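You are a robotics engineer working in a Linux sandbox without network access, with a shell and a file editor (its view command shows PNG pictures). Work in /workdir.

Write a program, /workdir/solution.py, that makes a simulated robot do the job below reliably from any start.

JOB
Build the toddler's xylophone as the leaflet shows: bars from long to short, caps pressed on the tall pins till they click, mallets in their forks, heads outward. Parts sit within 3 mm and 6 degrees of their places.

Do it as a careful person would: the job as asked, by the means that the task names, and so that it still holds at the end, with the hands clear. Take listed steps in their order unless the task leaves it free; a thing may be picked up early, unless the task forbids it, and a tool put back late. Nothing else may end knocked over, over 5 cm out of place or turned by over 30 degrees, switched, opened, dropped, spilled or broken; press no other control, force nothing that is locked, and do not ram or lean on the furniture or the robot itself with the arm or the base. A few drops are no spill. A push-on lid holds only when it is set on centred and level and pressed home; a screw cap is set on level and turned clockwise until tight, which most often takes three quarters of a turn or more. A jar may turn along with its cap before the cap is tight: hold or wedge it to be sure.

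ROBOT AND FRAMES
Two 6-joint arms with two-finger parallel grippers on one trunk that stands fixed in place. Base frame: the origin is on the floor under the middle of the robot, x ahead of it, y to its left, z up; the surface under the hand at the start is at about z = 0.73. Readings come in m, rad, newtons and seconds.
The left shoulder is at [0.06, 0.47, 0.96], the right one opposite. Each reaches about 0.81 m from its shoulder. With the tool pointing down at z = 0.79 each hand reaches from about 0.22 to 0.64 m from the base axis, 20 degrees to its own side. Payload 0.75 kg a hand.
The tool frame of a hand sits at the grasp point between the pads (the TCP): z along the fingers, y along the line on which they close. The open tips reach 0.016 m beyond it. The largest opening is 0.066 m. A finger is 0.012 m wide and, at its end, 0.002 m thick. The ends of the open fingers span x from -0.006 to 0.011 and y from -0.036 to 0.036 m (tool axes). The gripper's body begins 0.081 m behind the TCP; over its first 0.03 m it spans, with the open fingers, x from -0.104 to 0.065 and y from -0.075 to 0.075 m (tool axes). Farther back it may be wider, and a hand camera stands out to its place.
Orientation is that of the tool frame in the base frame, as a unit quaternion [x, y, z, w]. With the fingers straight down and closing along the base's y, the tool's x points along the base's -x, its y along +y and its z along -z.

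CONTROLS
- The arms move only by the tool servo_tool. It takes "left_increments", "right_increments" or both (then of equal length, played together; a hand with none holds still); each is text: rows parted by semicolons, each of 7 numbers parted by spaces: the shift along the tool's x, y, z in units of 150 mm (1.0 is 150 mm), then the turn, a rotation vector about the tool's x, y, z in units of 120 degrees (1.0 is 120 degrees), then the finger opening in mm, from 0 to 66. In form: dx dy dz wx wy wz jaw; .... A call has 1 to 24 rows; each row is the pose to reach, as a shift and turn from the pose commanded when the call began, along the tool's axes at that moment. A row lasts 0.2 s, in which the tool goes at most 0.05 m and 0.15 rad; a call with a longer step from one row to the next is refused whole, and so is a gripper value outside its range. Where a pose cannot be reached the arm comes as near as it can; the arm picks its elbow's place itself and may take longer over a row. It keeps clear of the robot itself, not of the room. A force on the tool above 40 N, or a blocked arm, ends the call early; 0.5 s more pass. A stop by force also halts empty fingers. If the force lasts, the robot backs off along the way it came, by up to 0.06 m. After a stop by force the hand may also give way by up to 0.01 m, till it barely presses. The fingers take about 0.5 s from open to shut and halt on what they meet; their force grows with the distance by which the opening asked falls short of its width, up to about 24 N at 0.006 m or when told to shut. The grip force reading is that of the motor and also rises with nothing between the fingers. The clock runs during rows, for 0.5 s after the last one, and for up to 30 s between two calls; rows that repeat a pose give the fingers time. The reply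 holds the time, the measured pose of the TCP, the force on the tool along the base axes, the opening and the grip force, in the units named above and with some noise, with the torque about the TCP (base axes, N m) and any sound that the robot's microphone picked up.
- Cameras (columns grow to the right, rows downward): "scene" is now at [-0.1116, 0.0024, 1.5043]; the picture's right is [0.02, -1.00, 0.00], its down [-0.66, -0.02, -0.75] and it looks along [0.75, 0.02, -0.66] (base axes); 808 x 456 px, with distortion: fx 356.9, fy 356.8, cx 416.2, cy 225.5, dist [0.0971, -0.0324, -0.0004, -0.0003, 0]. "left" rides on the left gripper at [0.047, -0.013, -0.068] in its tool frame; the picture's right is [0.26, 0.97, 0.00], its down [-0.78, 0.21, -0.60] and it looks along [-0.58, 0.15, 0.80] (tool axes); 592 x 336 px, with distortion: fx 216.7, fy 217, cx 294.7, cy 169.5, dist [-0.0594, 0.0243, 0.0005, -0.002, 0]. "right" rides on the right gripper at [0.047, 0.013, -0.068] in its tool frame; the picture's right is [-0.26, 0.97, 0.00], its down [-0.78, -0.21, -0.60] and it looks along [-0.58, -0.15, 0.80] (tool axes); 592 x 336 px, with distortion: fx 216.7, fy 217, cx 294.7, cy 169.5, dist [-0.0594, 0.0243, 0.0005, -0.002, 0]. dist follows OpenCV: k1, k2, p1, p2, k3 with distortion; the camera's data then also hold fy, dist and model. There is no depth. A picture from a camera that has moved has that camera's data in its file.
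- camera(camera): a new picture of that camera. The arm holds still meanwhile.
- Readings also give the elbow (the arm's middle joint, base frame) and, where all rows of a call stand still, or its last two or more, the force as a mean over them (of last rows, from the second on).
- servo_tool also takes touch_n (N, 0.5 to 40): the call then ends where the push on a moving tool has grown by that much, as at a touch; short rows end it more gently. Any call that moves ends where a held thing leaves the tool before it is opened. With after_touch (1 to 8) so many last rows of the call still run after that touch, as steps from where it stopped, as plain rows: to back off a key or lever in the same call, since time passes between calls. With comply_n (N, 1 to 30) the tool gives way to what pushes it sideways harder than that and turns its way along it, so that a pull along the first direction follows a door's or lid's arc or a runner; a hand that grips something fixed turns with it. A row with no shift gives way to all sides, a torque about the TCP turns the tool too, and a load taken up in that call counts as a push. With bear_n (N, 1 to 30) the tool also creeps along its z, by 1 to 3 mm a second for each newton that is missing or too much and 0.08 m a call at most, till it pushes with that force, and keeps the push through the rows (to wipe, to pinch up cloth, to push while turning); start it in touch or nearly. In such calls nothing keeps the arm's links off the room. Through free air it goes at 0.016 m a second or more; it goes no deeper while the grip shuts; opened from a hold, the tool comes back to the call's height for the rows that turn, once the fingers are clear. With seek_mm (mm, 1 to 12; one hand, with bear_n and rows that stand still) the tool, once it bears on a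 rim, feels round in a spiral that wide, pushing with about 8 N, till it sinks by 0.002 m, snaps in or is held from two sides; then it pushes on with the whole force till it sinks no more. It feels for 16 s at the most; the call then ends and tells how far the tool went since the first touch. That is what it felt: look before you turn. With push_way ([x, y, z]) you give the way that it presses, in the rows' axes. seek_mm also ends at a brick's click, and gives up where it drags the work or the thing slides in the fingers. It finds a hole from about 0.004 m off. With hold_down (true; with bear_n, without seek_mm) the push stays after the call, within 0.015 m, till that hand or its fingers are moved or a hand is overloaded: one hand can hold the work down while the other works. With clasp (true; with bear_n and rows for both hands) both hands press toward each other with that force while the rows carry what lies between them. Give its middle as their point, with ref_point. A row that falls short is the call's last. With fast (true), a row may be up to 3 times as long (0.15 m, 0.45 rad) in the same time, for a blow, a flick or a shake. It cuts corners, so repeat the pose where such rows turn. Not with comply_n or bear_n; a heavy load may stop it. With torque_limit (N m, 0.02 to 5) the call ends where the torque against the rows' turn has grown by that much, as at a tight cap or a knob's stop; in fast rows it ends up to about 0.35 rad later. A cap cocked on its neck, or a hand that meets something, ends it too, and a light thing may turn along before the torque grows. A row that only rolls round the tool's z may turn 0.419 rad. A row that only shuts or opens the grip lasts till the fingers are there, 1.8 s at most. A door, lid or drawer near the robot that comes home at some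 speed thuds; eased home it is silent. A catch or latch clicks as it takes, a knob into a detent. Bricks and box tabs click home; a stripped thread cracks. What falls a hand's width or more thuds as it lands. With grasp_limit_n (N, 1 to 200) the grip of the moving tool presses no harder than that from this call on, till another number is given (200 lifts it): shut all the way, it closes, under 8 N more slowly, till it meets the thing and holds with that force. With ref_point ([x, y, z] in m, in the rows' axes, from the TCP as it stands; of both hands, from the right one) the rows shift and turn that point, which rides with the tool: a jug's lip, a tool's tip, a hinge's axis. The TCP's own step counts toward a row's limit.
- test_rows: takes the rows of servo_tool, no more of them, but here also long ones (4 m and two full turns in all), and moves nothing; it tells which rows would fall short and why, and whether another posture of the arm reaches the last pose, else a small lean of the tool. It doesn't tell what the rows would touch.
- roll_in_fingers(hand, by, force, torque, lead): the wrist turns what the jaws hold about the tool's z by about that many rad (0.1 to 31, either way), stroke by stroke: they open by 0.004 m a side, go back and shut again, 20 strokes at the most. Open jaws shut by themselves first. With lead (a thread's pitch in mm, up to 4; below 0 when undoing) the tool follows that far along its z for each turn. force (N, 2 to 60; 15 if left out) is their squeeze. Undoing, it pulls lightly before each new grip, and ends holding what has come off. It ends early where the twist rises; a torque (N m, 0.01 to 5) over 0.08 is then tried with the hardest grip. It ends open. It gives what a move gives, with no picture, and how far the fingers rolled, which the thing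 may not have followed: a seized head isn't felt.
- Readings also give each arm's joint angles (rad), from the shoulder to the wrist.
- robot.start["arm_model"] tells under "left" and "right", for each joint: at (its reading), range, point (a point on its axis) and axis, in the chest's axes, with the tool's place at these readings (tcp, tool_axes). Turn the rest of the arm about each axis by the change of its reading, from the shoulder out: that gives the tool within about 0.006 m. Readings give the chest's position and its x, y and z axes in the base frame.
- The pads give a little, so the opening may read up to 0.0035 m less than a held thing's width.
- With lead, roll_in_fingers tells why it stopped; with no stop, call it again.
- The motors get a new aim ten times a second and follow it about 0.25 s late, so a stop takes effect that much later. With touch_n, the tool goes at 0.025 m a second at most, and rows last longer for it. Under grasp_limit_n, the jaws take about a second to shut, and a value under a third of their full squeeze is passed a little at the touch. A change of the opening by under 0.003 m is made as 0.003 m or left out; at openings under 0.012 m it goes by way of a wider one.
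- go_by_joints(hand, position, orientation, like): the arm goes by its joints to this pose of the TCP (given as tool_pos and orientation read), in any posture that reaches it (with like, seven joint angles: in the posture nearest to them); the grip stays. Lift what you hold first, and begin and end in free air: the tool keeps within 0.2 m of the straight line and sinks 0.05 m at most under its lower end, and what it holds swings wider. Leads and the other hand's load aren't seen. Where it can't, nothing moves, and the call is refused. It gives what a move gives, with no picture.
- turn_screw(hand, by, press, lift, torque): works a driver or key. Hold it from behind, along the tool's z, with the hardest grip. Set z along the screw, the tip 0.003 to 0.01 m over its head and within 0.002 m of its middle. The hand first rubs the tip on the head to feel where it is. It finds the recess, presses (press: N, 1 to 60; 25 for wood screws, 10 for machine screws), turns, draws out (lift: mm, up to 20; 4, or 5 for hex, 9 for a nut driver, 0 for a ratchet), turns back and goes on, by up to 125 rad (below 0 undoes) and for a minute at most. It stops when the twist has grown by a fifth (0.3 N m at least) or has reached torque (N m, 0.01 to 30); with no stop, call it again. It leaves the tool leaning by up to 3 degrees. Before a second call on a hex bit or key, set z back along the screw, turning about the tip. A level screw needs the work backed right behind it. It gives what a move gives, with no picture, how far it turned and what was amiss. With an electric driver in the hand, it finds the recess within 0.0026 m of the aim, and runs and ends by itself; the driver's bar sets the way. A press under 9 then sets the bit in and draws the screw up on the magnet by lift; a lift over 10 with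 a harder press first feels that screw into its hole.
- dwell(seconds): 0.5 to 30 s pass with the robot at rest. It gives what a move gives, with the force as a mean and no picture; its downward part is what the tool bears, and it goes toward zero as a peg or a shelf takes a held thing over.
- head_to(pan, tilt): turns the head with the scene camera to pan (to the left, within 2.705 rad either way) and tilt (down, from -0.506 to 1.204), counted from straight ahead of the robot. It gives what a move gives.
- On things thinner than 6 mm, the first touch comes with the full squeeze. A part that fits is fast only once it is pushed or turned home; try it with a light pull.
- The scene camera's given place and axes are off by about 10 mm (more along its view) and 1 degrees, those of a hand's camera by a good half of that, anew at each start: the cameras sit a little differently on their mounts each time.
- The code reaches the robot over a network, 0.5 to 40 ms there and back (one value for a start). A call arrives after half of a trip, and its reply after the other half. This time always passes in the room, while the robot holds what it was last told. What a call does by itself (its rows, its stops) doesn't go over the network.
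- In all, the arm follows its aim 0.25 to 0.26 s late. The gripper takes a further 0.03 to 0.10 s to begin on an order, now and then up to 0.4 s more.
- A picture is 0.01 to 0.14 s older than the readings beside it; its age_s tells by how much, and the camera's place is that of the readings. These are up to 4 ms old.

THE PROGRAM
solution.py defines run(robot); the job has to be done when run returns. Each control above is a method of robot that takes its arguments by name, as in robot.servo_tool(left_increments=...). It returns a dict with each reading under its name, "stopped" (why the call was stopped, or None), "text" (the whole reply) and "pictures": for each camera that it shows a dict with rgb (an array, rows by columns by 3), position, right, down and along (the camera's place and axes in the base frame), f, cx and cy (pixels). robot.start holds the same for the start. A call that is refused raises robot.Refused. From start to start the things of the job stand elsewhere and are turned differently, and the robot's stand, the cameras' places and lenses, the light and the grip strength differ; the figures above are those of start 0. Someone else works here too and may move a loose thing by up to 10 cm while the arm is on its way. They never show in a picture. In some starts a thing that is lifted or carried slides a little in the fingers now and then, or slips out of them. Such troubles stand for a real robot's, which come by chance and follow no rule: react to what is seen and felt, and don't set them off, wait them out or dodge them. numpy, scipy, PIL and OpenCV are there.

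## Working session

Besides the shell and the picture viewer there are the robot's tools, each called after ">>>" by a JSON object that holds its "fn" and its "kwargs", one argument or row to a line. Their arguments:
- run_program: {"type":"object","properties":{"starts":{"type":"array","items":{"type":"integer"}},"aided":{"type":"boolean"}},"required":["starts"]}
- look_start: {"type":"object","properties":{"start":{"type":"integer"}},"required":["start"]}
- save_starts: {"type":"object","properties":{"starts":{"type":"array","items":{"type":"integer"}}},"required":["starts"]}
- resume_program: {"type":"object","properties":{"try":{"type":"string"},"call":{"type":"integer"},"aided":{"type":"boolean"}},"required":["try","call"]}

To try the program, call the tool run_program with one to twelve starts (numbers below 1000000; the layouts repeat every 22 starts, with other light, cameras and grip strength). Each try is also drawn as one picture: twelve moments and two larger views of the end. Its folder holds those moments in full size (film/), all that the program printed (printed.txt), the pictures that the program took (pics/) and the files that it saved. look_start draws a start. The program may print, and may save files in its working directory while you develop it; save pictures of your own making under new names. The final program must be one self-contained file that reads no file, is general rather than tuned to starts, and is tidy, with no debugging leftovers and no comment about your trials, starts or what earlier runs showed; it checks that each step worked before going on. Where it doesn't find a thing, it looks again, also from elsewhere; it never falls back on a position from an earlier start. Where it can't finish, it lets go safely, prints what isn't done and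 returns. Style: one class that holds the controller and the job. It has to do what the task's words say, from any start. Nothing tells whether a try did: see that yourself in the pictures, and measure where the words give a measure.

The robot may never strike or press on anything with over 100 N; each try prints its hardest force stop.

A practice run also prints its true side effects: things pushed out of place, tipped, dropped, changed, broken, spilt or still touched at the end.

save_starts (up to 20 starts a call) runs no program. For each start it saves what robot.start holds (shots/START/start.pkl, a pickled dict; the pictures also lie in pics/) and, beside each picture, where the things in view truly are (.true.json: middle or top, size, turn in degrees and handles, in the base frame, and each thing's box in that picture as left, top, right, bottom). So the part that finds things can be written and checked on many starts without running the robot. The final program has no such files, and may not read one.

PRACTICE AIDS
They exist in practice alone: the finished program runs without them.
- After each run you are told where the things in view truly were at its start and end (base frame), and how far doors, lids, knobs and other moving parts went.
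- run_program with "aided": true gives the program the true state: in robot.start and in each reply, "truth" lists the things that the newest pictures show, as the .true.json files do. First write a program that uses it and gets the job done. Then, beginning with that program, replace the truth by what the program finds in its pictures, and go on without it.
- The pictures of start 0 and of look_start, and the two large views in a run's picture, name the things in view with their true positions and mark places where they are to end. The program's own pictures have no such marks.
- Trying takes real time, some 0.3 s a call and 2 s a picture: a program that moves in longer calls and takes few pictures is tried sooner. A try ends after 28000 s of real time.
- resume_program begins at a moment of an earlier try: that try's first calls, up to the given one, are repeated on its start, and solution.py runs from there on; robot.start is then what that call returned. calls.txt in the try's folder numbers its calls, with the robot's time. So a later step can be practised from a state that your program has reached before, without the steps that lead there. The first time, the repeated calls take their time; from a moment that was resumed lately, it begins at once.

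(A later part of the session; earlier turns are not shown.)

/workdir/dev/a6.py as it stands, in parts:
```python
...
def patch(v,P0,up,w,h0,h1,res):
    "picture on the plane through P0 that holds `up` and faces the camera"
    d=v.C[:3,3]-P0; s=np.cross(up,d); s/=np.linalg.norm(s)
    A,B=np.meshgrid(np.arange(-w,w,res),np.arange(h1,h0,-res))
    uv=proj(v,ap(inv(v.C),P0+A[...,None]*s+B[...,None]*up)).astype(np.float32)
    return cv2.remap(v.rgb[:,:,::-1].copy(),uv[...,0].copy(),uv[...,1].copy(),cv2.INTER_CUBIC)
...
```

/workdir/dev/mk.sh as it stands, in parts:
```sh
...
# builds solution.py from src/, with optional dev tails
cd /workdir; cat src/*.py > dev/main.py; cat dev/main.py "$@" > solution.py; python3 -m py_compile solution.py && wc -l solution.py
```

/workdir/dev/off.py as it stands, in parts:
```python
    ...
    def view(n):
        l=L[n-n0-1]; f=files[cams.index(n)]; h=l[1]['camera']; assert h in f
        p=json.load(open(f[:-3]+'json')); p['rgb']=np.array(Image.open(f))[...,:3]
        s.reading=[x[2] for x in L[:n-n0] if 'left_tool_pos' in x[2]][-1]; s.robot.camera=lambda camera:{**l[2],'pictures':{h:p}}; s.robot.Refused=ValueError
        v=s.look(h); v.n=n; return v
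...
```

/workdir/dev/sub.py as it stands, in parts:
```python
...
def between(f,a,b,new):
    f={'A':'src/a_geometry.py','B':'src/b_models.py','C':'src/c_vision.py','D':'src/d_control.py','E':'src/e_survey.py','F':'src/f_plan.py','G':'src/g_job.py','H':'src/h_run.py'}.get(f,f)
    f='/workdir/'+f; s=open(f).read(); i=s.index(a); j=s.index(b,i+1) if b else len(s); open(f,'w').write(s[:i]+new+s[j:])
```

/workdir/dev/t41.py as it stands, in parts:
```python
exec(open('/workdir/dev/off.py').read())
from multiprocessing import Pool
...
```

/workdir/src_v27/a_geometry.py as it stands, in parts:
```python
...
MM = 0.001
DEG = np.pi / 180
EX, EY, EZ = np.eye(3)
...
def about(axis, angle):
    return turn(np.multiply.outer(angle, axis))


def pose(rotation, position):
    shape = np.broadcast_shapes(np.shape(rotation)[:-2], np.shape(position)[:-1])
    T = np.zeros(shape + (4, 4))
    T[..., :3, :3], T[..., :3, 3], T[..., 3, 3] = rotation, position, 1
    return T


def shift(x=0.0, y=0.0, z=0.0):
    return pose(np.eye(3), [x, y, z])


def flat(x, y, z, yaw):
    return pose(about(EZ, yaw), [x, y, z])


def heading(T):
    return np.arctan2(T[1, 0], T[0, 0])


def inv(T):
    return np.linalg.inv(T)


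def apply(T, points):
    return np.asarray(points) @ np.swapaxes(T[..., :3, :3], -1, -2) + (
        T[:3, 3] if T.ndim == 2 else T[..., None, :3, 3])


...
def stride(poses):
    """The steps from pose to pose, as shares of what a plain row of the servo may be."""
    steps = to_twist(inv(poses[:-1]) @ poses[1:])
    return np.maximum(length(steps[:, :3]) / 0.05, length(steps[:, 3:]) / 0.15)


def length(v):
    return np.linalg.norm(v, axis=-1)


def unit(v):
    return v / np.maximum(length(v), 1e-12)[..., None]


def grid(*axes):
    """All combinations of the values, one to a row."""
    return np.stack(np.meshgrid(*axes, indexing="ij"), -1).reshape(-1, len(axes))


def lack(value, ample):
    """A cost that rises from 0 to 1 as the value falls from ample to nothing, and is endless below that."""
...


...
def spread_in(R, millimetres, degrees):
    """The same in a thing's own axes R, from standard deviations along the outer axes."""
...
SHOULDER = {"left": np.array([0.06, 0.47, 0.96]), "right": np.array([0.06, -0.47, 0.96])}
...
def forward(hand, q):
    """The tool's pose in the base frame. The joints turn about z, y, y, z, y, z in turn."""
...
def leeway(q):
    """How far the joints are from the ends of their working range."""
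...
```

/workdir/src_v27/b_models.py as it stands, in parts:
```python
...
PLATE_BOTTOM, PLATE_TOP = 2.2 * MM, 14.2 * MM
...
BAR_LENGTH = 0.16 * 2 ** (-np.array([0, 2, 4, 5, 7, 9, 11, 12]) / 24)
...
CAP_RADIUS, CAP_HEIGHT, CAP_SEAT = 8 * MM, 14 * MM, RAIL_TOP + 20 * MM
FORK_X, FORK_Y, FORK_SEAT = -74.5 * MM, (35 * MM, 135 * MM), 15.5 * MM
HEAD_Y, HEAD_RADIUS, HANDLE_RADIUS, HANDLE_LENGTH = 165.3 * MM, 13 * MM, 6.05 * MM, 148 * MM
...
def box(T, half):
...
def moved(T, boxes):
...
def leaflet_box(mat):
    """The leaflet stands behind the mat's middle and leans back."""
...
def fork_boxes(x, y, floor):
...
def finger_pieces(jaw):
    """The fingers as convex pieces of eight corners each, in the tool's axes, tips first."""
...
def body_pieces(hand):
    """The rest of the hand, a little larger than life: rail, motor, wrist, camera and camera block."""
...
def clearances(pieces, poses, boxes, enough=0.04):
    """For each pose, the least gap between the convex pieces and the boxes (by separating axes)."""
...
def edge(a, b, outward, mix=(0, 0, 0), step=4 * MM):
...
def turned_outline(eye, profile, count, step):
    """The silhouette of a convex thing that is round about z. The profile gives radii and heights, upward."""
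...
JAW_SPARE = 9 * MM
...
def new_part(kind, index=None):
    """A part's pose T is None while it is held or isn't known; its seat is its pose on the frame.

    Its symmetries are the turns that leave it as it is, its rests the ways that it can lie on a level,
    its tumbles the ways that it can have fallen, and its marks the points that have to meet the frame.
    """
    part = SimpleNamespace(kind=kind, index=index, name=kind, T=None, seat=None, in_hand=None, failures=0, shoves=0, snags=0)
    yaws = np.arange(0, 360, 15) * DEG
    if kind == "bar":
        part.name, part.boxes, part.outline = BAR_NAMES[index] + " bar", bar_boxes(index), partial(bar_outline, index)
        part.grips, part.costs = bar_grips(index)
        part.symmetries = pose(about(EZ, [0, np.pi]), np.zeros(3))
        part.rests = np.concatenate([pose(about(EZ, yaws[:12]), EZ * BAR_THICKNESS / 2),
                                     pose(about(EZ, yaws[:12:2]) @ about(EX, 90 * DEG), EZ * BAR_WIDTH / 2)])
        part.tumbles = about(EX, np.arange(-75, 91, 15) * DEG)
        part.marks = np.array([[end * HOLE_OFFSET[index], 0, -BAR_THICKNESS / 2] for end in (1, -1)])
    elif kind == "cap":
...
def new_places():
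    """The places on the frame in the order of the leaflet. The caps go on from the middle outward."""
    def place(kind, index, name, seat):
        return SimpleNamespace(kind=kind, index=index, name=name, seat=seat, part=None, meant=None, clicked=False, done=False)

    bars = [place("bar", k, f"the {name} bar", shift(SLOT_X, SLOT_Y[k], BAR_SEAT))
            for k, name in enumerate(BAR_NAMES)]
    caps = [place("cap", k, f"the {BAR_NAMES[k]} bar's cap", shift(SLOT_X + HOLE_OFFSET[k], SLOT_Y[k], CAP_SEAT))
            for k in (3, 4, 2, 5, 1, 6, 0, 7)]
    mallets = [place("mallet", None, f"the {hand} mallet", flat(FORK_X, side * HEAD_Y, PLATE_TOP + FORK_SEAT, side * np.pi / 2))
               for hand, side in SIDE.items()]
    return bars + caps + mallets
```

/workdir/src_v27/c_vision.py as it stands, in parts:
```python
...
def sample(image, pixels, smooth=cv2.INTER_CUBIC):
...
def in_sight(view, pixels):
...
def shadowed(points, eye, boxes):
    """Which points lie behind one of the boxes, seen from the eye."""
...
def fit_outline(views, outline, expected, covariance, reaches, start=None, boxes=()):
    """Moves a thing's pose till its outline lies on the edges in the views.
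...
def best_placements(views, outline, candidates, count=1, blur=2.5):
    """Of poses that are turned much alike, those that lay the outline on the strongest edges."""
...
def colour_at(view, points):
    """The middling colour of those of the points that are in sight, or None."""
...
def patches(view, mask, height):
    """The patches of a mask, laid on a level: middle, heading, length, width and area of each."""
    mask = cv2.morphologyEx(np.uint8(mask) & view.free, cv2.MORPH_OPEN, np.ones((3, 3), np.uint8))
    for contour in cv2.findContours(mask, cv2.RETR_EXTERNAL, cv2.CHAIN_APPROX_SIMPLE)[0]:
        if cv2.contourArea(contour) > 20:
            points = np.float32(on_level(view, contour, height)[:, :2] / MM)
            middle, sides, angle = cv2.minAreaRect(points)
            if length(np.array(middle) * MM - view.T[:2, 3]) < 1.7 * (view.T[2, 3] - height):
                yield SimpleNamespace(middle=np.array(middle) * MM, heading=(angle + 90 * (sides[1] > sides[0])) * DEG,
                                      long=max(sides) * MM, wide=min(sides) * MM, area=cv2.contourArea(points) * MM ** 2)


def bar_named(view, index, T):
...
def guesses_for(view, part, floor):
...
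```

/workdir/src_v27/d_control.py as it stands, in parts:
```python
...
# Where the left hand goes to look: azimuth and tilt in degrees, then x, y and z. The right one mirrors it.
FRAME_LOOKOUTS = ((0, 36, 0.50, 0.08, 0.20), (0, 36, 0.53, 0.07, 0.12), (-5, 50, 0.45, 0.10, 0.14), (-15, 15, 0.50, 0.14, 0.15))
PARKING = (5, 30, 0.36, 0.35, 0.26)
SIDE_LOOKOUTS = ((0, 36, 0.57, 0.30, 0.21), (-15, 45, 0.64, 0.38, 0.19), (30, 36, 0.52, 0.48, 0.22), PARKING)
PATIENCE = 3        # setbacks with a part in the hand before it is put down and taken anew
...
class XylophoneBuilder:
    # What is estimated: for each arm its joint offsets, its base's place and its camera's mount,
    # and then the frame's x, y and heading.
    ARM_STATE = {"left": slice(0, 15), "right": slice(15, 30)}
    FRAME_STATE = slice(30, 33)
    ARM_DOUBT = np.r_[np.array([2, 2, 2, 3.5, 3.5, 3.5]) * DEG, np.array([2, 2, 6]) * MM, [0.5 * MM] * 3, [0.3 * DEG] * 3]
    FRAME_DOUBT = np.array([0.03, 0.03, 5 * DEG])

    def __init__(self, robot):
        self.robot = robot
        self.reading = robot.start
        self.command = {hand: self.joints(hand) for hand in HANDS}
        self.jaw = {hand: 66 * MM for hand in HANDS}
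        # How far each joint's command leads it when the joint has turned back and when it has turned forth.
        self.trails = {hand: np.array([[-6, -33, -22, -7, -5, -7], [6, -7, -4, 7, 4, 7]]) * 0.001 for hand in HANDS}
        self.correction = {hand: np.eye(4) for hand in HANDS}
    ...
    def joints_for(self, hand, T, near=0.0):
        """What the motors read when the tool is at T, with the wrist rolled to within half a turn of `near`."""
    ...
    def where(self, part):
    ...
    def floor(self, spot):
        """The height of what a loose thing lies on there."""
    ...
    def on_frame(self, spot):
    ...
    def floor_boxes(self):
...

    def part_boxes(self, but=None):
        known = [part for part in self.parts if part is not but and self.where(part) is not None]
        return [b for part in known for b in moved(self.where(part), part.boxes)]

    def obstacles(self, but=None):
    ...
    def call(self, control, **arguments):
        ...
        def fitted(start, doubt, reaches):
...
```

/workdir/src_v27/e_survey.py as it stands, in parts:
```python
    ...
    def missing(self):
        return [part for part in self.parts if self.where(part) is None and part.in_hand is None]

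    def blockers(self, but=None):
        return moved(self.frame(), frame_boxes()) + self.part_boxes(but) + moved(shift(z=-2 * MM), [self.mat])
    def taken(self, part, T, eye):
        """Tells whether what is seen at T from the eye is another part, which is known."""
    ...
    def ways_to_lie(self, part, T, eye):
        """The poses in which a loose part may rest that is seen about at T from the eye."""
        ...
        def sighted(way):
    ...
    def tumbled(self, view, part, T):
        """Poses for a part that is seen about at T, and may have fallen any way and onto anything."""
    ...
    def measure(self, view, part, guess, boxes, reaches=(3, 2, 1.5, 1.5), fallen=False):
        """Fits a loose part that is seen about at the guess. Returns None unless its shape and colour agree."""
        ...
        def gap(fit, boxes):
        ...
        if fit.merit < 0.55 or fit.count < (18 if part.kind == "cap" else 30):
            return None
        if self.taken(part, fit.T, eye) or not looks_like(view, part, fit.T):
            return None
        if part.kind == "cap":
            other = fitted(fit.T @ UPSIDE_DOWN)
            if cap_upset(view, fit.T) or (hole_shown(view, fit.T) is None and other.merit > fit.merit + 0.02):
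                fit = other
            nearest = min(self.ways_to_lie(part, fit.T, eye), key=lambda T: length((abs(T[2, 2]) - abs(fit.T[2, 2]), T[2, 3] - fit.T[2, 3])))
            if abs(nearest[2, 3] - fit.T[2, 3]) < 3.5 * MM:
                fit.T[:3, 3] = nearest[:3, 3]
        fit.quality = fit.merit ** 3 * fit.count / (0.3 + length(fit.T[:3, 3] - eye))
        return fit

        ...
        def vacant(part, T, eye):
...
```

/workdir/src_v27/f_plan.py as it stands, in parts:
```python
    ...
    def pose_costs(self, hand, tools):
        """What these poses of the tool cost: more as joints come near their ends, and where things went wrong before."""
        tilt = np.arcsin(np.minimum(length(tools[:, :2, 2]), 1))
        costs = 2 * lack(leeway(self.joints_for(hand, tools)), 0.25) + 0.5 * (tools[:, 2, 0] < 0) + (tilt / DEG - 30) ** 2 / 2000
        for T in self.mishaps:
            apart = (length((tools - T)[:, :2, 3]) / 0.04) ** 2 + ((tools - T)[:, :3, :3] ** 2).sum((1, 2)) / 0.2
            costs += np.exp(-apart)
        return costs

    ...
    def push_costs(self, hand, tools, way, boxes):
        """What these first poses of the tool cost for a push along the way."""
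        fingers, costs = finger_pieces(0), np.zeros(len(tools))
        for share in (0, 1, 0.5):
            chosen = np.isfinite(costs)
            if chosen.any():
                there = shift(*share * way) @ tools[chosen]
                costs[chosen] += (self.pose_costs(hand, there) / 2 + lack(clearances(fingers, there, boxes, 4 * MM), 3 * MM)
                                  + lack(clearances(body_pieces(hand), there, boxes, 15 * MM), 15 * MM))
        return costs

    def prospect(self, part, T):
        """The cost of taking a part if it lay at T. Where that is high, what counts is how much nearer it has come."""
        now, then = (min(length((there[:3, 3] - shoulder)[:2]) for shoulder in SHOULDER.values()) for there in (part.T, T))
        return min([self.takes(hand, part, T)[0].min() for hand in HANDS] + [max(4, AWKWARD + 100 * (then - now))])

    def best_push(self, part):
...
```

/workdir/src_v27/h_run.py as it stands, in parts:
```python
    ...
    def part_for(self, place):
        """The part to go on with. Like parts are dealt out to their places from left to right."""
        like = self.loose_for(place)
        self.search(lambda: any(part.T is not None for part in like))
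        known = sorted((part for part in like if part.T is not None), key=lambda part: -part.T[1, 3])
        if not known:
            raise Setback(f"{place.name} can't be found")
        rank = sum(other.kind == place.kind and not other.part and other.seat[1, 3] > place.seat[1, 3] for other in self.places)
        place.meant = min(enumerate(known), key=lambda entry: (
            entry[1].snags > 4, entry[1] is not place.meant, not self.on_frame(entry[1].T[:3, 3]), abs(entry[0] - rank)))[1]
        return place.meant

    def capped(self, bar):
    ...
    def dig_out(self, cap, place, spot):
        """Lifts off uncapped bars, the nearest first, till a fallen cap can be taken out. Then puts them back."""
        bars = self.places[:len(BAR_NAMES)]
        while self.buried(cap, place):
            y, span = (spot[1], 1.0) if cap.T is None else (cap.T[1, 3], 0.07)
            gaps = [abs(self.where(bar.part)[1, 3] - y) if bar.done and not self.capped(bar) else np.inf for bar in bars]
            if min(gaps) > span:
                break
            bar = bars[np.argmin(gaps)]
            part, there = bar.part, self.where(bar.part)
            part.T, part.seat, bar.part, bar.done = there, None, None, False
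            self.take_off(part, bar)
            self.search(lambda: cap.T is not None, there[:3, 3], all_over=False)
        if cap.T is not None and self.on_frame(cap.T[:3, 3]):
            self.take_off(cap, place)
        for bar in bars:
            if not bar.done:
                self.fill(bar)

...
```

```bash
cd /workdir; cat > /tmp/wrap.py <<'EOF'
import glob
F={f[4]:f for f in glob.glob('src/*.py')}
E={}
def r(f,n,text,count=1): E.setdefault(f,[]).append((n,count,text.strip('\n')))
r('b',43,'''
    foot = mat.T @ pose(about(EY, 15 * DEG), [mat.half[0] + 5 * MM, 0, 0])
    return box(foot @ shift(0.03, 0, 0.13), [0.03, 0.19, 0.14])''')
r('b',230,'''
    profile = (HANDLE_RADIUS, HEAD_RADIUS + 2 * MM), (HANDLE_RADIUS, HANDLE_LENGTH)
    handle = turned_outline(eye @ lying, profile, 20, 2.5 * MM)''')
r('b',251,'''
    """Grips near the middle, at the very ends for a bar close beside another, and for one that stands on its edge."""''')
r('b',288,'''
    part = SimpleNamespace(kind=kind, index=index, name=kind, T=None, seat=None, in_hand=None,
                           failures=0, shoves=0, snags=0)''')
r('b',302,'''
        on_its_side = pose(about(EZ, yaws) @ about(EY, 90 * DEG), EZ * CAP_RADIUS)
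        part.rests = np.concatenate([[shift(z=CAP_HEIGHT / 2)], on_its_side])''')
r('b',346,'''
        return SimpleNamespace(kind=kind, index=index, name=name, seat=seat,
                               part=None, meant=None, clicked=False, done=False)''')
r('b',352,'''
    mallets = [place("mallet", None, f"the {hand} mallet",
                     flat(FORK_X, side * HEAD_Y, PLATE_TOP + FORK_SEAT, side * np.pi / 2))''')
r('c',189,'''
                yield SimpleNamespace(middle=np.array(middle) * MM, heading=(angle + 90 * (sides[1] > sides[0])) * DEG,
                                      long=max(sides) * MM, wide=min(sides) * MM,
                                      area=cv2.contourArea(points) * MM ** 2)''',2)
r('c',196,'''
    stripes = grid(np.linspace(-0.45, 0.45, 24) * BAR_LENGTH[index], (-5 * MM, 5 * MM), [0])
    colour = colour_at(view, apply(T, facing + stripes))''')
r('c',211,'''
            filled = patch.area > 0.6 * patch.long * patch.wide
            if filled and 0.04 < patch.long < full + 0.025 and 0.009 < patch.wide < 0.045:''')
r('c',221,'''
            middle = flat(*top - rise / 2 * EZ, patch.heading)
            around = middle @ pose(about(EZ, moves[:, 2]) @ about(EX, roll), moves * [1, 1, 0])''')
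r('c',241,'''
            new = all(length(patch.middle - other) > 0.012 for other in taken)
            if new and 9 * MM < patch.wide < 24 * MM and patch.long < 40 * MM:''')
r('c',248,'''
    """Is the middle of the cap's end that faces the camera darker than all of its rim? None if it can't be seen."""''')
r('c',269,'''
    amid = (inward > np.maximum(4, ndimage.maximum_filter(inward, 7) - 1.5)) * view.free
    pixels = np.argwhere(amid[::2, ::2])[:, ::-1] * 2''')
r('c',283,'''
                wooden = sample(wood, spots[:, ::3], cv2.INTER_LINEAR) > 0.5
                scores = (np.where(wooden, contrast, -20) * in_sight(view, spots[:, ::3])).mean(1)''')
r('c',290,'''
            around = T @ pose(about(EZ, moves[:, 2]), moves * [1, 1, 0])
            yield best_placements([view], mallet_outline, around, blur=1.3)[0]''')
r('c',319,'''
        colours = sample(view.image, pixels, cv2.INTER_LINEAR)
        layers.append(np.ma.array(colours, mask=np.repeat(~seen[..., None], 3, -1)))''')
r('c',327,'''
    T = flat(*middle, (low + high) / 2, (angle - 90 * quarters) * DEG)
    return box(T, np.r_[np.roll(sides, quarters), high - low] / 2)''')
r('d',6,'''
FRAME_LOOKOUTS = ((0, 36, 0.50, 0.08, 0.20), (0, 36, 0.53, 0.07, 0.12),
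                  (-5, 50, 0.45, 0.10, 0.14), (-15, 15, 0.50, 0.14, 0.15))''')
r('d',22,'''
    ARM_DOUBT = np.r_[np.array([2, 2, 2, 3.5, 3.5, 3.5]) * DEG, np.array([2, 2, 6]) * MM,
                      [0.5 * MM] * 3, [0.3 * DEG] * 3]''')
r('d',51,'''
        axes = Rotation.from_quat(self.reading[hand + "_orientation"]).as_matrix()
        read = pose(axes, self.reading[hand + "_tool_pos"])''')
r('d',131,'''
        rows = np.vstack([np.linspace(a, b, 2 + int(share / 2.4))[1:]
                          for a, b, share in zip(rows, rows[1:], stride(forward(hand, rows)))])''')
r('d',152,'''
            self.call("go_by_joints", hand=hand, position=T[:3, 3].tolist(), like=np.insert(like, 2, 0).tolist(),
                      orientation=Rotation.from_matrix(T[:3, :3]).as_quat().tolist())''',2)
r('d',186,'''
        opening = max(self.jaw[hand], self.reading[hand + "_grip_width"])
        pieces = np.concatenate([finger_pieces(opening), body_pieces(hand)])''')
r('d',228,'''
            near = length(miss[:, :2]).max() < tolerance * (1 + 0.15 * attempt)
            if near and abs(miss[:, 2]).max() < 3 * MM + tolerance:''')
r('d',239,'''
        """Lowers a point of the tool to a height, or a little against what stops it. Returns how far it is short."""''')
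r('e',56,'''
        odd = ndimage.binary_opening(ndimage.binary_closing(odd, iterations=2), np.ones((10, 10)))
        labels, count = ndimage.label(odd)''')
r('e',69,'''
        spots = [self.where(other)[:3, 3] for other in self.known(part) if other.name == part.name]
        return any(length(np.cross(spot - eye, unit(T[:3, 3] - eye))) < 11 * MM for spot in spots)''',3)
r('e',83,'''
        floors = {self.floor(spot + k * 12 * MM * outward) for k in (-1, 1)}
        ways = [shift(z=floor) @ way for way in lying for floor in floors]''')
r('e',94,'''
        for bar in self.known() if part.kind == "cap" else ():
            if bar.kind == "bar":
                there, half = self.where(bar), bar.boxes[0].half
                on_top = [sighted(shift(z=there[2, 3] + half[2]) @ way) for way in lying]
                ways += [way for way in on_top if (abs((inv(there) @ way)[:3, 3]) < half + 3 * MM)[:2].all()]''',4)
r('e',128,'''
            covariance = spread_in(T, (8, 8, rise), (tilt, tilt, 10))
            fit = fit_outline([view], part.outline, T, covariance, reaches, boxes=boxes)''')
r('e',141,'''
            bearing = self.floor_boxes() + self.obstacles(part)
            others = [other for other in (fitted(T, 6) for T in self.tumbled(view, part, guess))
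                      if other.merit > max(0.72, fit.merit + 0.1) and abs(gap(other, bearing)) < 7 * MM]''',2)
r('e',152,'''
            nearest = min(self.ways_to_lie(part, fit.T, eye),
                          key=lambda T: length((abs(T[2, 2]) - abs(fit.T[2, 2]), T[2, 3] - fit.T[2, 3])))''')
r('e',161,'''
            others = [other for other in self.known() if {part.kind, other.kind} != {"cap", "bar"}]
            on_leaflet = shadowed(T[None, :3, 3], eye, [leaflet_box(self.mat)])[0]
            return (0.1 < T[0, 3] < 0.85 and abs(T[1, 3]) < 0.66 and not on_leaflet''',2)
r('e',168,'''
            fits = [self.measure(view, wanted[0], T, boxes, fallen=fallen) for view in views
                    for T in guesses_for(view, wanted[0], self.floor) if vacant(wanted[0], T, view.T[:3, 3])]''',2)
r('e',172,'''
                new = wanted and vacant(wanted[-1], fit.T, fit.eye) and not self.taken(wanted[-1], fit.T, fit.eye)
                if new and plain:''')
r('e',188,'''
        steps = (0, 0), (-0.07, 0.06), (0.03, -0.08), (-0.09, -0.06), (0.04, 0.09)
        spots = [] if near is None else list(near[:2] + steps)''')
r('e',214,'''
                stand = flat(*part.T[:2, 3], 0, heading(part.T) + np.pi / 2)
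                for y in FORK_Y:
                    self.furniture += moved(stand, fork_boxes(0, HEAD_Y - y, 0))''',2)
r('f',5,'''
        """What these poses of the tool cost: more as joints near their ends, and where things went wrong before."""''')
r('f',7,'''
        costs = 2 * lack(leeway(self.joints_for(hand, tools)), 0.25)
        costs += 0.5 * (tools[:, 2, 0] < 0) + (tilt / DEG - 30) ** 2 / 2000''')
r('f',14,'''
        """What these poses of the tool cost for holding the part at T: more as the hand nears the boxes, if any."""''')
r('f',20,'''
                gaps = clearances(finger_pieces(width + JAW_SPARE), tools[chosen], boxes, 4 * MM)
                costs[chosen] += 2 * lack(gaps - MM, 3 * MM)''')
r('f',116,'''
        """The ways to move a loose part with the shut fingertips: the spot that they touch, their way and run-ups.''')
r('f',123,'''
        on_edge = part.kind == "bar" and part.T[2, 2] < 0.7
        sides = [] if part.kind == "cap" else [body.half[:2].argmin()] if on_edge else (0, 1)''')
r('f',131,'''
                spot = part.T[:3, 3] + (radius - 5 * MM) * EZ - radius * inward
                yield spot, far * inward, (0.005, 0.01, 0.016, 0.026)''')
r('f',155,'''
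                costs[chosen] += (self.pose_costs(hand, there) / 2
                                  + lack(clearances(fingers, there, boxes, 4 * MM), 3 * MM)''')
r('f',161,'''
        now, then = (min(length((there[:3, 3] - shoulder)[:2]) for shoulder in SHOULDER.values())
                     for there in (part.T, T))''')
r('f',165,'''
        """The push after which a part is best taken: cost, hand, the tool's first pose, its way, the part's end."""''')
r('g',10,'''
        steps = np.linspace(-slack, slack, 15)
        moves = grid(steps, steps, (-3 * MM, 0, 3 * MM), (0, -3 * DEG, 3 * DEG))''')
r('g',25,'''
        """Takes a last look at a part right under the fingers. If their shadow dims its edges, its pose is kept."""''')
r('g',27,'''
        covariance = spread_in(part.T, (2, 2, 0.8), (0.7, 0.7, 2))
        fit = fit_outline([view], part.outline, part.T, covariance, (4, 3, 2, 1.5, 1.5), boxes=self.blockers(part))''',2)
r('g',136,'''
            fits = [fit_outline([view], part.outline, part.gripped, covariance, (1.5,) * 3, start) for start in starts]
            return max(fits, key=lambda fit: fit.share - 0.008 * fit.strain)''',2)
r('g',296,'''
        covariance = spread_in(T, (2, 2, 1), (0.7, 0.7, 2))
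        fit = fit_outline([view], part.outline, T, covariance, (5, 3, 2, 1.5, 1.5), boxes=self.blockers(part))''')
r('h',5,'''
        return [part for part in self.parts
                if part.kind == place.kind and part.index in (None, place.index) and part.seat is None]''')
r('h',14,'''
        rank = sum(other.kind == place.kind and not other.part and other.seat[1, 3] > place.seat[1, 3]
                   for other in self.places)
        place.meant = min(known, key=lambda part: (part.snags > 4, part is not place.meant, not self.on_frame(part.T[:3, 3]),
                                                   abs(known.index(part) - rank)))''',3)
r('h',46,'''
            gaps = [abs(self.where(bar.part)[1, 3] - y) if bar.done and not self.capped(bar) else np.inf
                    for bar in bars]''')
r('h',115,'''
        """Takes steps till the work is finished. Each starts from what the last left, told which hand is full."""''')
for f,es in E.items():
    L=open(F[f]).read().split('\n')
    for n,c,t in sorted(es,reverse=True): L[n-1:n-1+c]=t.split('\n')
    open(F[f],'w').write('\n'.join(L))
EOF
python3 /tmp/wrap.py; python3 - <<'EOF'
import sys; sys.path.insert(0,'/workdir/dev'); from sub import *
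sub('D','''    def part_boxes(self, but=None):
        known = [part for part in self.parts if part is not but and self.where(part) is not None]
        return [b for part in known for b in moved(self.where(part), part.boxes)]
''','''    def known(self, but=None):
        return [part for part in self.parts if part is not but and self.where(part) is not None]

    def part_boxes(self, but=None):
        return [b for part in self.known(but) for b in moved(self.where(part), part.boxes)]
''')
between('H','        place.meant = min(known','        return place.meant','''        order = [(part.snags > 4, part is not place.meant, not self.on_frame(part.T[:3, 3]), abs(k - rank))
                 for k, part in enumerate(known)]
        place.meant = known[order.index(min(order))]
''')
EOF
diff -r src_v27 src | grep -v '^[0-9-]' | cut -c1-140 | head -330
```

```text
diff -r src_v27/b_models.py src/b_models.py
<     return box(mat.T @ pose(about(EY, 15 * DEG), [mat.half[0] + 5 * MM, 0, 0]) @ shift(0.03, 0, 0.13), [0.03, 0.19, 0.14])
>     foot = mat.T @ pose(about(EY, 15 * DEG), [mat.half[0] + 5 * MM, 0, 0])
>     return box(foot @ shift(0.03, 0, 0.13), [0.03, 0.19, 0.14])
<     handle = turned_outline(eye @ lying, ((HANDLE_RADIUS, HEAD_RADIUS + 2 * MM), (HANDLE_RADIUS, HANDLE_LENGTH)), 20, 2.5 * MM)
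>     profile = (HANDLE_RADIUS, HEAD_RADIUS + 2 * MM), (HANDLE_RADIUS, HANDLE_LENGTH)
>     handle = turned_outline(eye @ lying, profile, 20, 2.5 * MM)
<     """Grips near the middle, at the very ends for a bar that lies close beside another, and for one that stands on its edge."""
>     """Grips near the middle, at the very ends for a bar close beside another, and for one that stands on its edge."""
<     part = SimpleNamespace(kind=kind, index=index, name=kind, T=None, seat=None, in_hand=None, failures=0, shoves=0, snags=0)
>     part = SimpleNamespace(kind=kind, index=index, name=kind, T=None, seat=None, in_hand=None,
>                            failures=0, shoves=0, snags=0)
<         part.rests = np.concatenate([[shift(z=CAP_HEIGHT / 2)], pose(about(EZ, yaws) @ about(EY, 90 * DEG), EZ * CAP_RADIUS)])
>         on_its_side = pose(about(EZ, yaws) @ about(EY, 90 * DEG), EZ * CAP_RADIUS)
>         part.rests = np.concatenate([[shift(z=CAP_HEIGHT / 2)], on_its_side])
<         return SimpleNamespace(kind=kind, index=index, name=name, seat=seat, part=None, meant=None, clicked=False, done=False)
>         return SimpleNamespace(kind=kind, index=index, name=name, seat=seat,
>                                part=None, meant=None, clicked=False, done=False)
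<     mallets = [place("mallet", None, f"the {hand} mallet", flat(FORK_X, side * HEAD_Y, PLATE_TOP + FORK_SEAT, side * np.pi / 2))
>     mallets = [place("mallet", None, f"the {hand} mallet",
>                      flat(FORK_X, side * HEAD_Y, PLATE_TOP + FORK_SEAT, side * np.pi / 2))
diff -r src_v27/c_vision.py src/c_vision.py
<                                       long=max(sides) * MM, wide=min(sides) * MM, area=cv2.contourArea(points) * MM ** 2)
>                                       long=max(sides) * MM, wide=min(sides) * MM,
>                                       area=cv2.contourArea(points) * MM ** 2)
<     colour = colour_at(view, apply(T, facing + grid(np.linspace(-0.45, 0.45, 24) * BAR_LENGTH[index], (-5 * MM, 5 * MM), [0])))
>     stripes = grid(np.linspace(-0.45, 0.45, 24) * BAR_LENGTH[index], (-5 * MM, 5 * MM), [0])
>     colour = colour_at(view, apply(T, facing + stripes))
<             if 0.04 < patch.long < full + 0.025 and 0.009 < patch.wide < 0.045 and patch.area > 0.6 * patch.long * patch.wide:
>             filled = patch.area > 0.6 * patch.long * patch.wide
>             if filled and 0.04 < patch.long < full + 0.025 and 0.009 < patch.wide < 0.045:
<             around = flat(*top - rise / 2 * EZ, patch.heading) @ pose(about(EZ, moves[:, 2]) @ about(EX, roll), moves * [1, 1, 0])
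>             middle = flat(*top - rise / 2 * EZ, patch.heading)
>             around = middle @ pose(about(EZ, moves[:, 2]) @ about(EX, roll), moves * [1, 1, 0])
<             if 9 * MM < patch.wide < 24 * MM and patch.long < 40 * MM and all(length(patch.middle - other) > 0.012 for other in taken):
>             new = all(length(patch.middle - other) > 0.012 for other in taken)
>             if new and 9 * MM < patch.wide < 24 * MM and patch.long < 40 * MM:
<     """Looks at the end of a cap that faces the camera: is its middle darker than all of its rim? None if it can't be seen."""
>     """Is the middle of the cap's end that faces the camera darker than all of its rim? None if it can't be seen."""
<     pixels = np.argwhere(((inward > np.maximum(4, ndimage.maximum_filter(inward, 7) - 1.5)) * view.free)[::2, ::2])[:, ::-1] * 2
>     amid = (inward > np.maximum(4, ndimage.maximum_filter(inward, 7) - 1.5)) * view.free
>     pixels = np.argwhere(amid[::2, ::2])[:, ::-1] * 2
<                 scores = (np.where(sample(wood, spots[:, ::3], cv2.INTER_LINEAR) > 0.5, contrast, -20) * in_sight(view, spots[:, ::3])).me
>                 wooden = sample(wood, spots[:, ::3], cv2.INTER_LINEAR) > 0.5
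>                 scores = (np.where(wooden, contrast, -20) * in_sight(view, spots[:, ::3])).mean(1)
<             yield best_placements([view], mallet_outline, T @ pose(about(EZ, moves[:, 2]), moves * [1, 1, 0]), blur=1.3)[0]
>             around = T @ pose(about(EZ, moves[:, 2]), moves * [1, 1, 0])
>             yield best_placements([view], mallet_outline, around, blur=1.3)[0]
<         layers.append(np.ma.array(sample(view.image, pixels, cv2.INTER_LINEAR), mask=np.repeat(~seen[..., None], 3, -1)))
>         colours = sample(view.image, pixels, cv2.INTER_LINEAR)
>         layers.append(np.ma.array(colours, mask=np.repeat(~seen[..., None], 3, -1)))
<     return box(flat(*middle, (low + high) / 2, (angle - 90 * quarters) * DEG), np.r_[np.roll(sides, quarters), high - low] / 2)
>     T = flat(*middle, (low + high) / 2, (angle - 90 * quarters) * DEG)
>     return box(T, np.r_[np.roll(sides, quarters), high - low] / 2)
diff -r src_v27/d_control.py src/d_control.py
< FRAME_LOOKOUTS = ((0, 36, 0.50, 0.08, 0.20), (0, 36, 0.53, 0.07, 0.12), (-5, 50, 0.45, 0.10, 0.14), (-15, 15, 0.50, 0.14, 0.15))
> FRAME_LOOKOUTS = ((0, 36, 0.50, 0.08, 0.20), (0, 36, 0.53, 0.07, 0.12),
>                   (-5, 50, 0.45, 0.10, 0.14), (-15, 15, 0.50, 0.14, 0.15))
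<     ARM_DOUBT = np.r_[np.array([2, 2, 2, 3.5, 3.5, 3.5]) * DEG, np.array([2, 2, 6]) * MM, [0.5 * MM] * 3, [0.3 * DEG] * 3]
>     ARM_DOUBT = np.r_[np.array([2, 2, 2, 3.5, 3.5, 3.5]) * DEG, np.array([2, 2, 6]) * MM,
>                       [0.5 * MM] * 3, [0.3 * DEG] * 3]
<         read = pose(Rotation.from_quat(self.reading[hand + "_orientation"]).as_matrix(), self.reading[hand + "_tool_pos"])
>         axes = Rotation.from_quat(self.reading[hand + "_orientation"]).as_matrix()
>         read = pose(axes, self.reading[hand + "_tool_pos"])
>     def known(self, but=None):
>         return [part for part in self.parts if part is not but and self.where(part) is not None]
> 
<         known = [part for part in self.parts if part is not but and self.where(part) is not None]
<         return [b for part in known for b in moved(self.where(part), part.boxes)]
>         return [b for part in self.known(but) for b in moved(self.where(part), part.boxes)]
<         rows = np.vstack([np.linspace(a, b, 2 + int(stride(forward(hand, np.array([a, b])))[0] / 2.4))[1:] for a, b in zip(rows, rows[1:])
>         rows = np.vstack([np.linspace(a, b, 2 + int(share / 2.4))[1:]
>                           for a, b, share in zip(rows, rows[1:], stride(forward(hand, rows)))])
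<             self.call("go_by_joints", hand=hand, position=T[:3, 3].tolist(),
<                       orientation=Rotation.from_matrix(T[:3, :3]).as_quat().tolist(), like=np.insert(like, 2, 0).tolist())
>             self.call("go_by_joints", hand=hand, position=T[:3, 3].tolist(), like=np.insert(like, 2, 0).tolist(),
>                       orientation=Rotation.from_matrix(T[:3, :3]).as_quat().tolist())
<         pieces = np.concatenate([finger_pieces(max(self.jaw[hand], self.reading[hand + "_grip_width"])), body_pieces(hand)])
>         opening = max(self.jaw[hand], self.reading[hand + "_grip_width"])
>         pieces = np.concatenate([finger_pieces(opening), body_pieces(hand)])
<             if length(miss[:, :2]).max() < tolerance * (1 + 0.15 * attempt) and abs(miss[:, 2]).max() < 3 * MM + tolerance:
>             near = length(miss[:, :2]).max() < tolerance * (1 + 0.15 * attempt)
>             if near and abs(miss[:, 2]).max() < 3 * MM + tolerance:
<         """Lowers a point of the tool to a height, or a little way against what stops it. Returns how far it is short."""
>         """Lowers a point of the tool to a height, or a little against what stops it. Returns how far it is short."""
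diff -r src_v27/e_survey.py src/e_survey.py
<         labels, count = ndimage.label(ndimage.binary_opening(ndimage.binary_closing(odd, iterations=2), np.ones((10, 10))))
>         odd = ndimage.binary_opening(ndimage.binary_closing(odd, iterations=2), np.ones((10, 10)))
>         labels, count = ndimage.label(odd)
<         spots = np.array([self.where(other)[:3, 3] for other in self.parts
<                           if other is not part and other.name == part.name and self.where(other) is not None]).reshape(-1, 3)
<         return bool((length(np.cross(spots - eye, unit(T[:3, 3] - eye))) < 11 * MM).any())
>         spots = [self.where(other)[:3, 3] for other in self.known(part) if other.name == part.name]
>         return any(length(np.cross(spot - eye, unit(T[:3, 3] - eye))) < 11 * MM for spot in spots)
<         ways = [shift(z=floor) @ way for way in lying for floor in {self.floor(spot + k * 12 * MM * outward) for k in (-1, 1)}]
>         floors = {self.floor(spot + k * 12 * MM * outward) for k in (-1, 1)}
>         ways = [shift(z=floor) @ way for way in lying for floor in floors]
<         for bar in self.parts if part.kind == "cap" else ():
<             if bar.kind == "bar" and self.where(bar) is not None:
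<                 on_top = [sighted(shift(z=self.where(bar)[2, 3] + BAR_THICKNESS / 2) @ way) for way in lying]
<                 ways += [way for way in on_top if (abs((inv(self.where(bar)) @ way)[:3, 3]) < bar.boxes[0].half + 3 * MM)[:2].all()]
>         for bar in self.known() if part.kind == "cap" else ():
>             if bar.kind == "bar":
>                 there, half = self.where(bar), bar.boxes[0].half
>                 on_top = [sighted(shift(z=there[2, 3] + half[2]) @ way) for way in lying]
>                 ways += [way for way in on_top if (abs((inv(there) @ way)[:3, 3]) < half + 3 * MM)[:2].all()]
<             fit = fit_outline([view], part.outline, T, spread_in(T, (8, 8, rise), (tilt, tilt, 10)), reaches, boxes=boxes)
>             covariance = spread_in(T, (8, 8, rise), (tilt, tilt, 10))
>             fit = fit_outline([view], part.outline, T, covariance, reaches, boxes=boxes)
>             bearing = self.floor_boxes() + self.obstacles(part)
<                       if other.merit > max(0.72, fit.merit + 0.1) and abs(gap(other, self.floor_boxes() + self.obstacles(part))) < 7 * MM]
>                       if other.merit > max(0.72, fit.merit + 0.1) and abs(gap(other, bearing)) < 7 * MM]
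<             nearest = min(self.ways_to_lie(part, fit.T, eye), key=lambda T: length((abs(T[2, 2]) - abs(fit.T[2, 2]), T[2, 3] - fit.T[2, 3]
>             nearest = min(self.ways_to_lie(part, fit.T, eye),
>                           key=lambda T: length((abs(T[2, 2]) - abs(fit.T[2, 2]), T[2, 3] - fit.T[2, 3])))
<             others = [other for other in self.parts if self.where(other) is not None and {part.kind, other.kind} != {"cap", "bar"}]
<             return (0.1 < T[0, 3] < 0.85 and abs(T[1, 3]) < 0.66 and not shadowed(T[None, :3, 3], eye, [leaflet_box(self.mat)])[0]
>             others = [other for other in self.known() if {part.kind, other.kind} != {"cap", "bar"}]
>             on_leaflet = shadowed(T[None, :3, 3], eye, [leaflet_box(self.mat)])[0]
>             return (0.1 < T[0, 3] < 0.85 and abs(T[1, 3]) < 0.66 and not on_leaflet
<             fits = [self.measure(view, wanted[0], T, boxes, fallen=fallen)
<                     for view in views for T in guesses_for(view, wanted[0], self.floor) if vacant(wanted[0], T, view.T[:3, 3])]
>             fits = [self.measure(view, wanted[0], T, boxes, fallen=fallen) for view in views
>                     for T in guesses_for(view, wanted[0], self.floor) if vacant(wanted[0], T, view.T[:3, 3])]
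<                 if wanted and plain and vacant(wanted[-1], fit.T, fit.eye) and not self.taken(wanted[-1], fit.T, fit.eye):
>                 new = wanted and vacant(wanted[-1], fit.T, fit.eye) and not self.taken(wanted[-1], fit.T, fit.eye)
>                 if new and plain:
<         spots = [] if near is None else [near[:2] + step for step in ((0, 0), (-0.07, 0.06), (0.03, -0.08), (-0.09, -0.06), (0.04, 0.09))]
>         steps = (0, 0), (-0.07, 0.06), (0.03, -0.08), (-0.09, -0.06), (0.04, 0.09)
>         spots = [] if near is None else list(near[:2] + steps)
>                 stand = flat(*part.T[:2, 3], 0, heading(part.T) + np.pi / 2)
<                     self.furniture += moved(flat(*part.T[:2, 3], 0, heading(part.T) + np.pi / 2), fork_boxes(0, HEAD_Y - y, 0))
>                     self.furniture += moved(stand, fork_boxes(0, HEAD_Y - y, 0))
diff -r src_v27/f_plan.py src/f_plan.py
<         """What these poses of the tool cost: more as joints come near their ends, and where things went wrong before."""
>         """What these poses of the tool cost: more as joints near their ends, and where things went wrong before."""
<         costs = 2 * lack(leeway(self.joints_for(hand, tools)), 0.25) + 0.5 * (tools[:, 2, 0] < 0) + (tilt / DEG - 30) ** 2 / 2000
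>         costs = 2 * lack(leeway(self.joints_for(hand, tools)), 0.25)
>         costs += 0.5 * (tools[:, 2, 0] < 0) + (tilt / DEG - 30) ** 2 / 2000
<         """What these poses of the tool cost for holding the part at T: more as the hand comes near the boxes, if any."""
>         """What these poses of the tool cost for holding the part at T: more as the hand nears the boxes, if any."""
<                 costs[chosen] += 2 * lack(clearances(finger_pieces(width + JAW_SPARE), tools[chosen], boxes, 4 * MM) - MM, 3 * MM)
>                 gaps = clearances(finger_pieces(width + JAW_SPARE), tools[chosen], boxes, 4 * MM)
>                 costs[chosen] += 2 * lack(gaps - MM, 3 * MM)
<         """The ways to move a loose part with the shut fingertips: the spot that they touch, their way, and their run-ups.
>         """The ways to move a loose part with the shut fingertips: the spot that they touch, their way and run-ups.
<         sides = [] if part.kind == "cap" else [body.half[:2].argmin()] if part.kind == "bar" and part.T[2, 2] < 0.7 else (0, 1)
>         on_edge = part.kind == "bar" and part.T[2, 2] < 0.7
>         sides = [] if part.kind == "cap" else [body.half[:2].argmin()] if on_edge else (0, 1)
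<                 yield part.T[:3, 3] + (radius - 5 * MM) * EZ - radius * inward, far * inward, (0.005, 0.01, 0.016, 0.026)
>                 spot = part.T[:3, 3] + (radius - 5 * MM) * EZ - radius * inward
>                 yield spot, far * inward, (0.005, 0.01, 0.016, 0.026)
<                 costs[chosen] += (self.pose_costs(hand, there) / 2 + lack(clearances(fingers, there, boxes, 4 * MM), 3 * MM)
>                 costs[chosen] += (self.pose_costs(hand, there) / 2
>                                   + lack(clearances(fingers, there, boxes, 4 * MM), 3 * MM)
<         now, then = (min(length((there[:3, 3] - shoulder)[:2]) for shoulder in SHOULDER.values()) for there in (part.T, T))
>         now, then = (min(length((there[:3, 3] - shoulder)[:2]) for shoulder in SHOULDER.values())
>                      for there in (part.T, T))
<         """The push after which a part is best taken: cost, hand, the tool's first pose, its way and the part's last pose."""
>         """The push after which a part is best taken: cost, hand, the tool's first pose, its way, the part's end."""
diff -r src_v27/g_job.py src/g_job.py
<         moves = grid(np.linspace(-slack, slack, 15), np.linspace(-slack, slack, 15), (-3 * MM, 0, 3 * MM), (0, -3 * DEG, 3 * DEG))
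>         steps = np.linspace(-slack, slack, 15)
>         moves = grid(steps, steps, (-3 * MM, 0, 3 * MM), (0, -3 * DEG, 3 * DEG))
<         """Takes a last look at a part right under the fingers. If their shadow dims its edges, its pose stays as it was."""
>         """Takes a last look at a part right under the fingers. If their shadow dims its edges, its pose is kept."""
<         fit = fit_outline([view], part.outline, part.T, spread_in(part.T, (2, 2, 0.8), (0.7, 0.7, 2)), (4, 3, 2, 1.5, 1.5),
<                           boxes=self.blockers(part))
>         covariance = spread_in(part.T, (2, 2, 0.8), (0.7, 0.7, 2))
>         fit = fit_outline([view], part.outline, part.T, covariance, (4, 3, 2, 1.5, 1.5), boxes=self.blockers(part))
<             return max((fit_outline([view], part.outline, part.gripped, covariance, (1.5, 1.5, 1.5), start) for start in starts),
<                        key=lambda fit: fit.share - 0.008 * fit.strain)
>             fits = [fit_outline([view], part.outline, part.gripped, covariance, (1.5,) * 3, start) for start in starts]
>             return max(fits, key=lambda fit: fit.share - 0.008 * fit.strain)
<         fit = fit_outline([view], part.outline, T, spread_in(T, (2, 2, 1), (0.7, 0.7, 2)), (5, 3, 2, 1.5, 1.5), boxes=self.blockers(part))
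>         covariance = spread_in(T, (2, 2, 1), (0.7, 0.7, 2))
>         fit = fit_outline([view], part.outline, T, covariance, (5, 3, 2, 1.5, 1.5), boxes=self.blockers(part))
diff -r src_v27/h_run.py src/h_run.py
<         return [part for part in self.parts if part.kind == place.kind and part.index in (None, place.index) and part.seat is None]
>         return [part for part in self.parts
>                 if part.kind == place.kind and part.index in (None, place.index) and part.seat is None]
<         rank = sum(other.kind == place.kind and not other.part and other.seat[1, 3] > place.seat[1, 3] for other in self.places)
<         place.meant = min(enumerate(known), key=lambda entry: (
<             entry[1].snags > 4, entry[1] is not place.meant, not self.on_frame(entry[1].T[:3, 3]), abs(entry[0] - rank)))[1]
>         rank = sum(other.kind == place.kind and not other.part and other.seat[1, 3] > place.seat[1, 3]
>                    for other in self.places)
>         order = [(part.snags > 4, part is not place.meant, not self.on_frame(part.T[:3, 3]), abs(k - rank))
>                  for k, part in enumerate(known)]
>         place.meant = known[order.index(min(order))]
<             gaps = [abs(self.where(bar.part)[1, 3] - y) if bar.done and not self.capped(bar) else np.inf for bar in bars]
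>             gaps = [abs(self.where(bar.part)[1, 3] - y) if bar.done and not self.capped(bar) else np.inf
>                     for bar in bars]
<         """Takes steps till the work is finished. Each starts from what the last one left, and is told which hand is full."""
>         """Takes steps till the work is finished. Each starts from what the last left, told which hand is full."""
```

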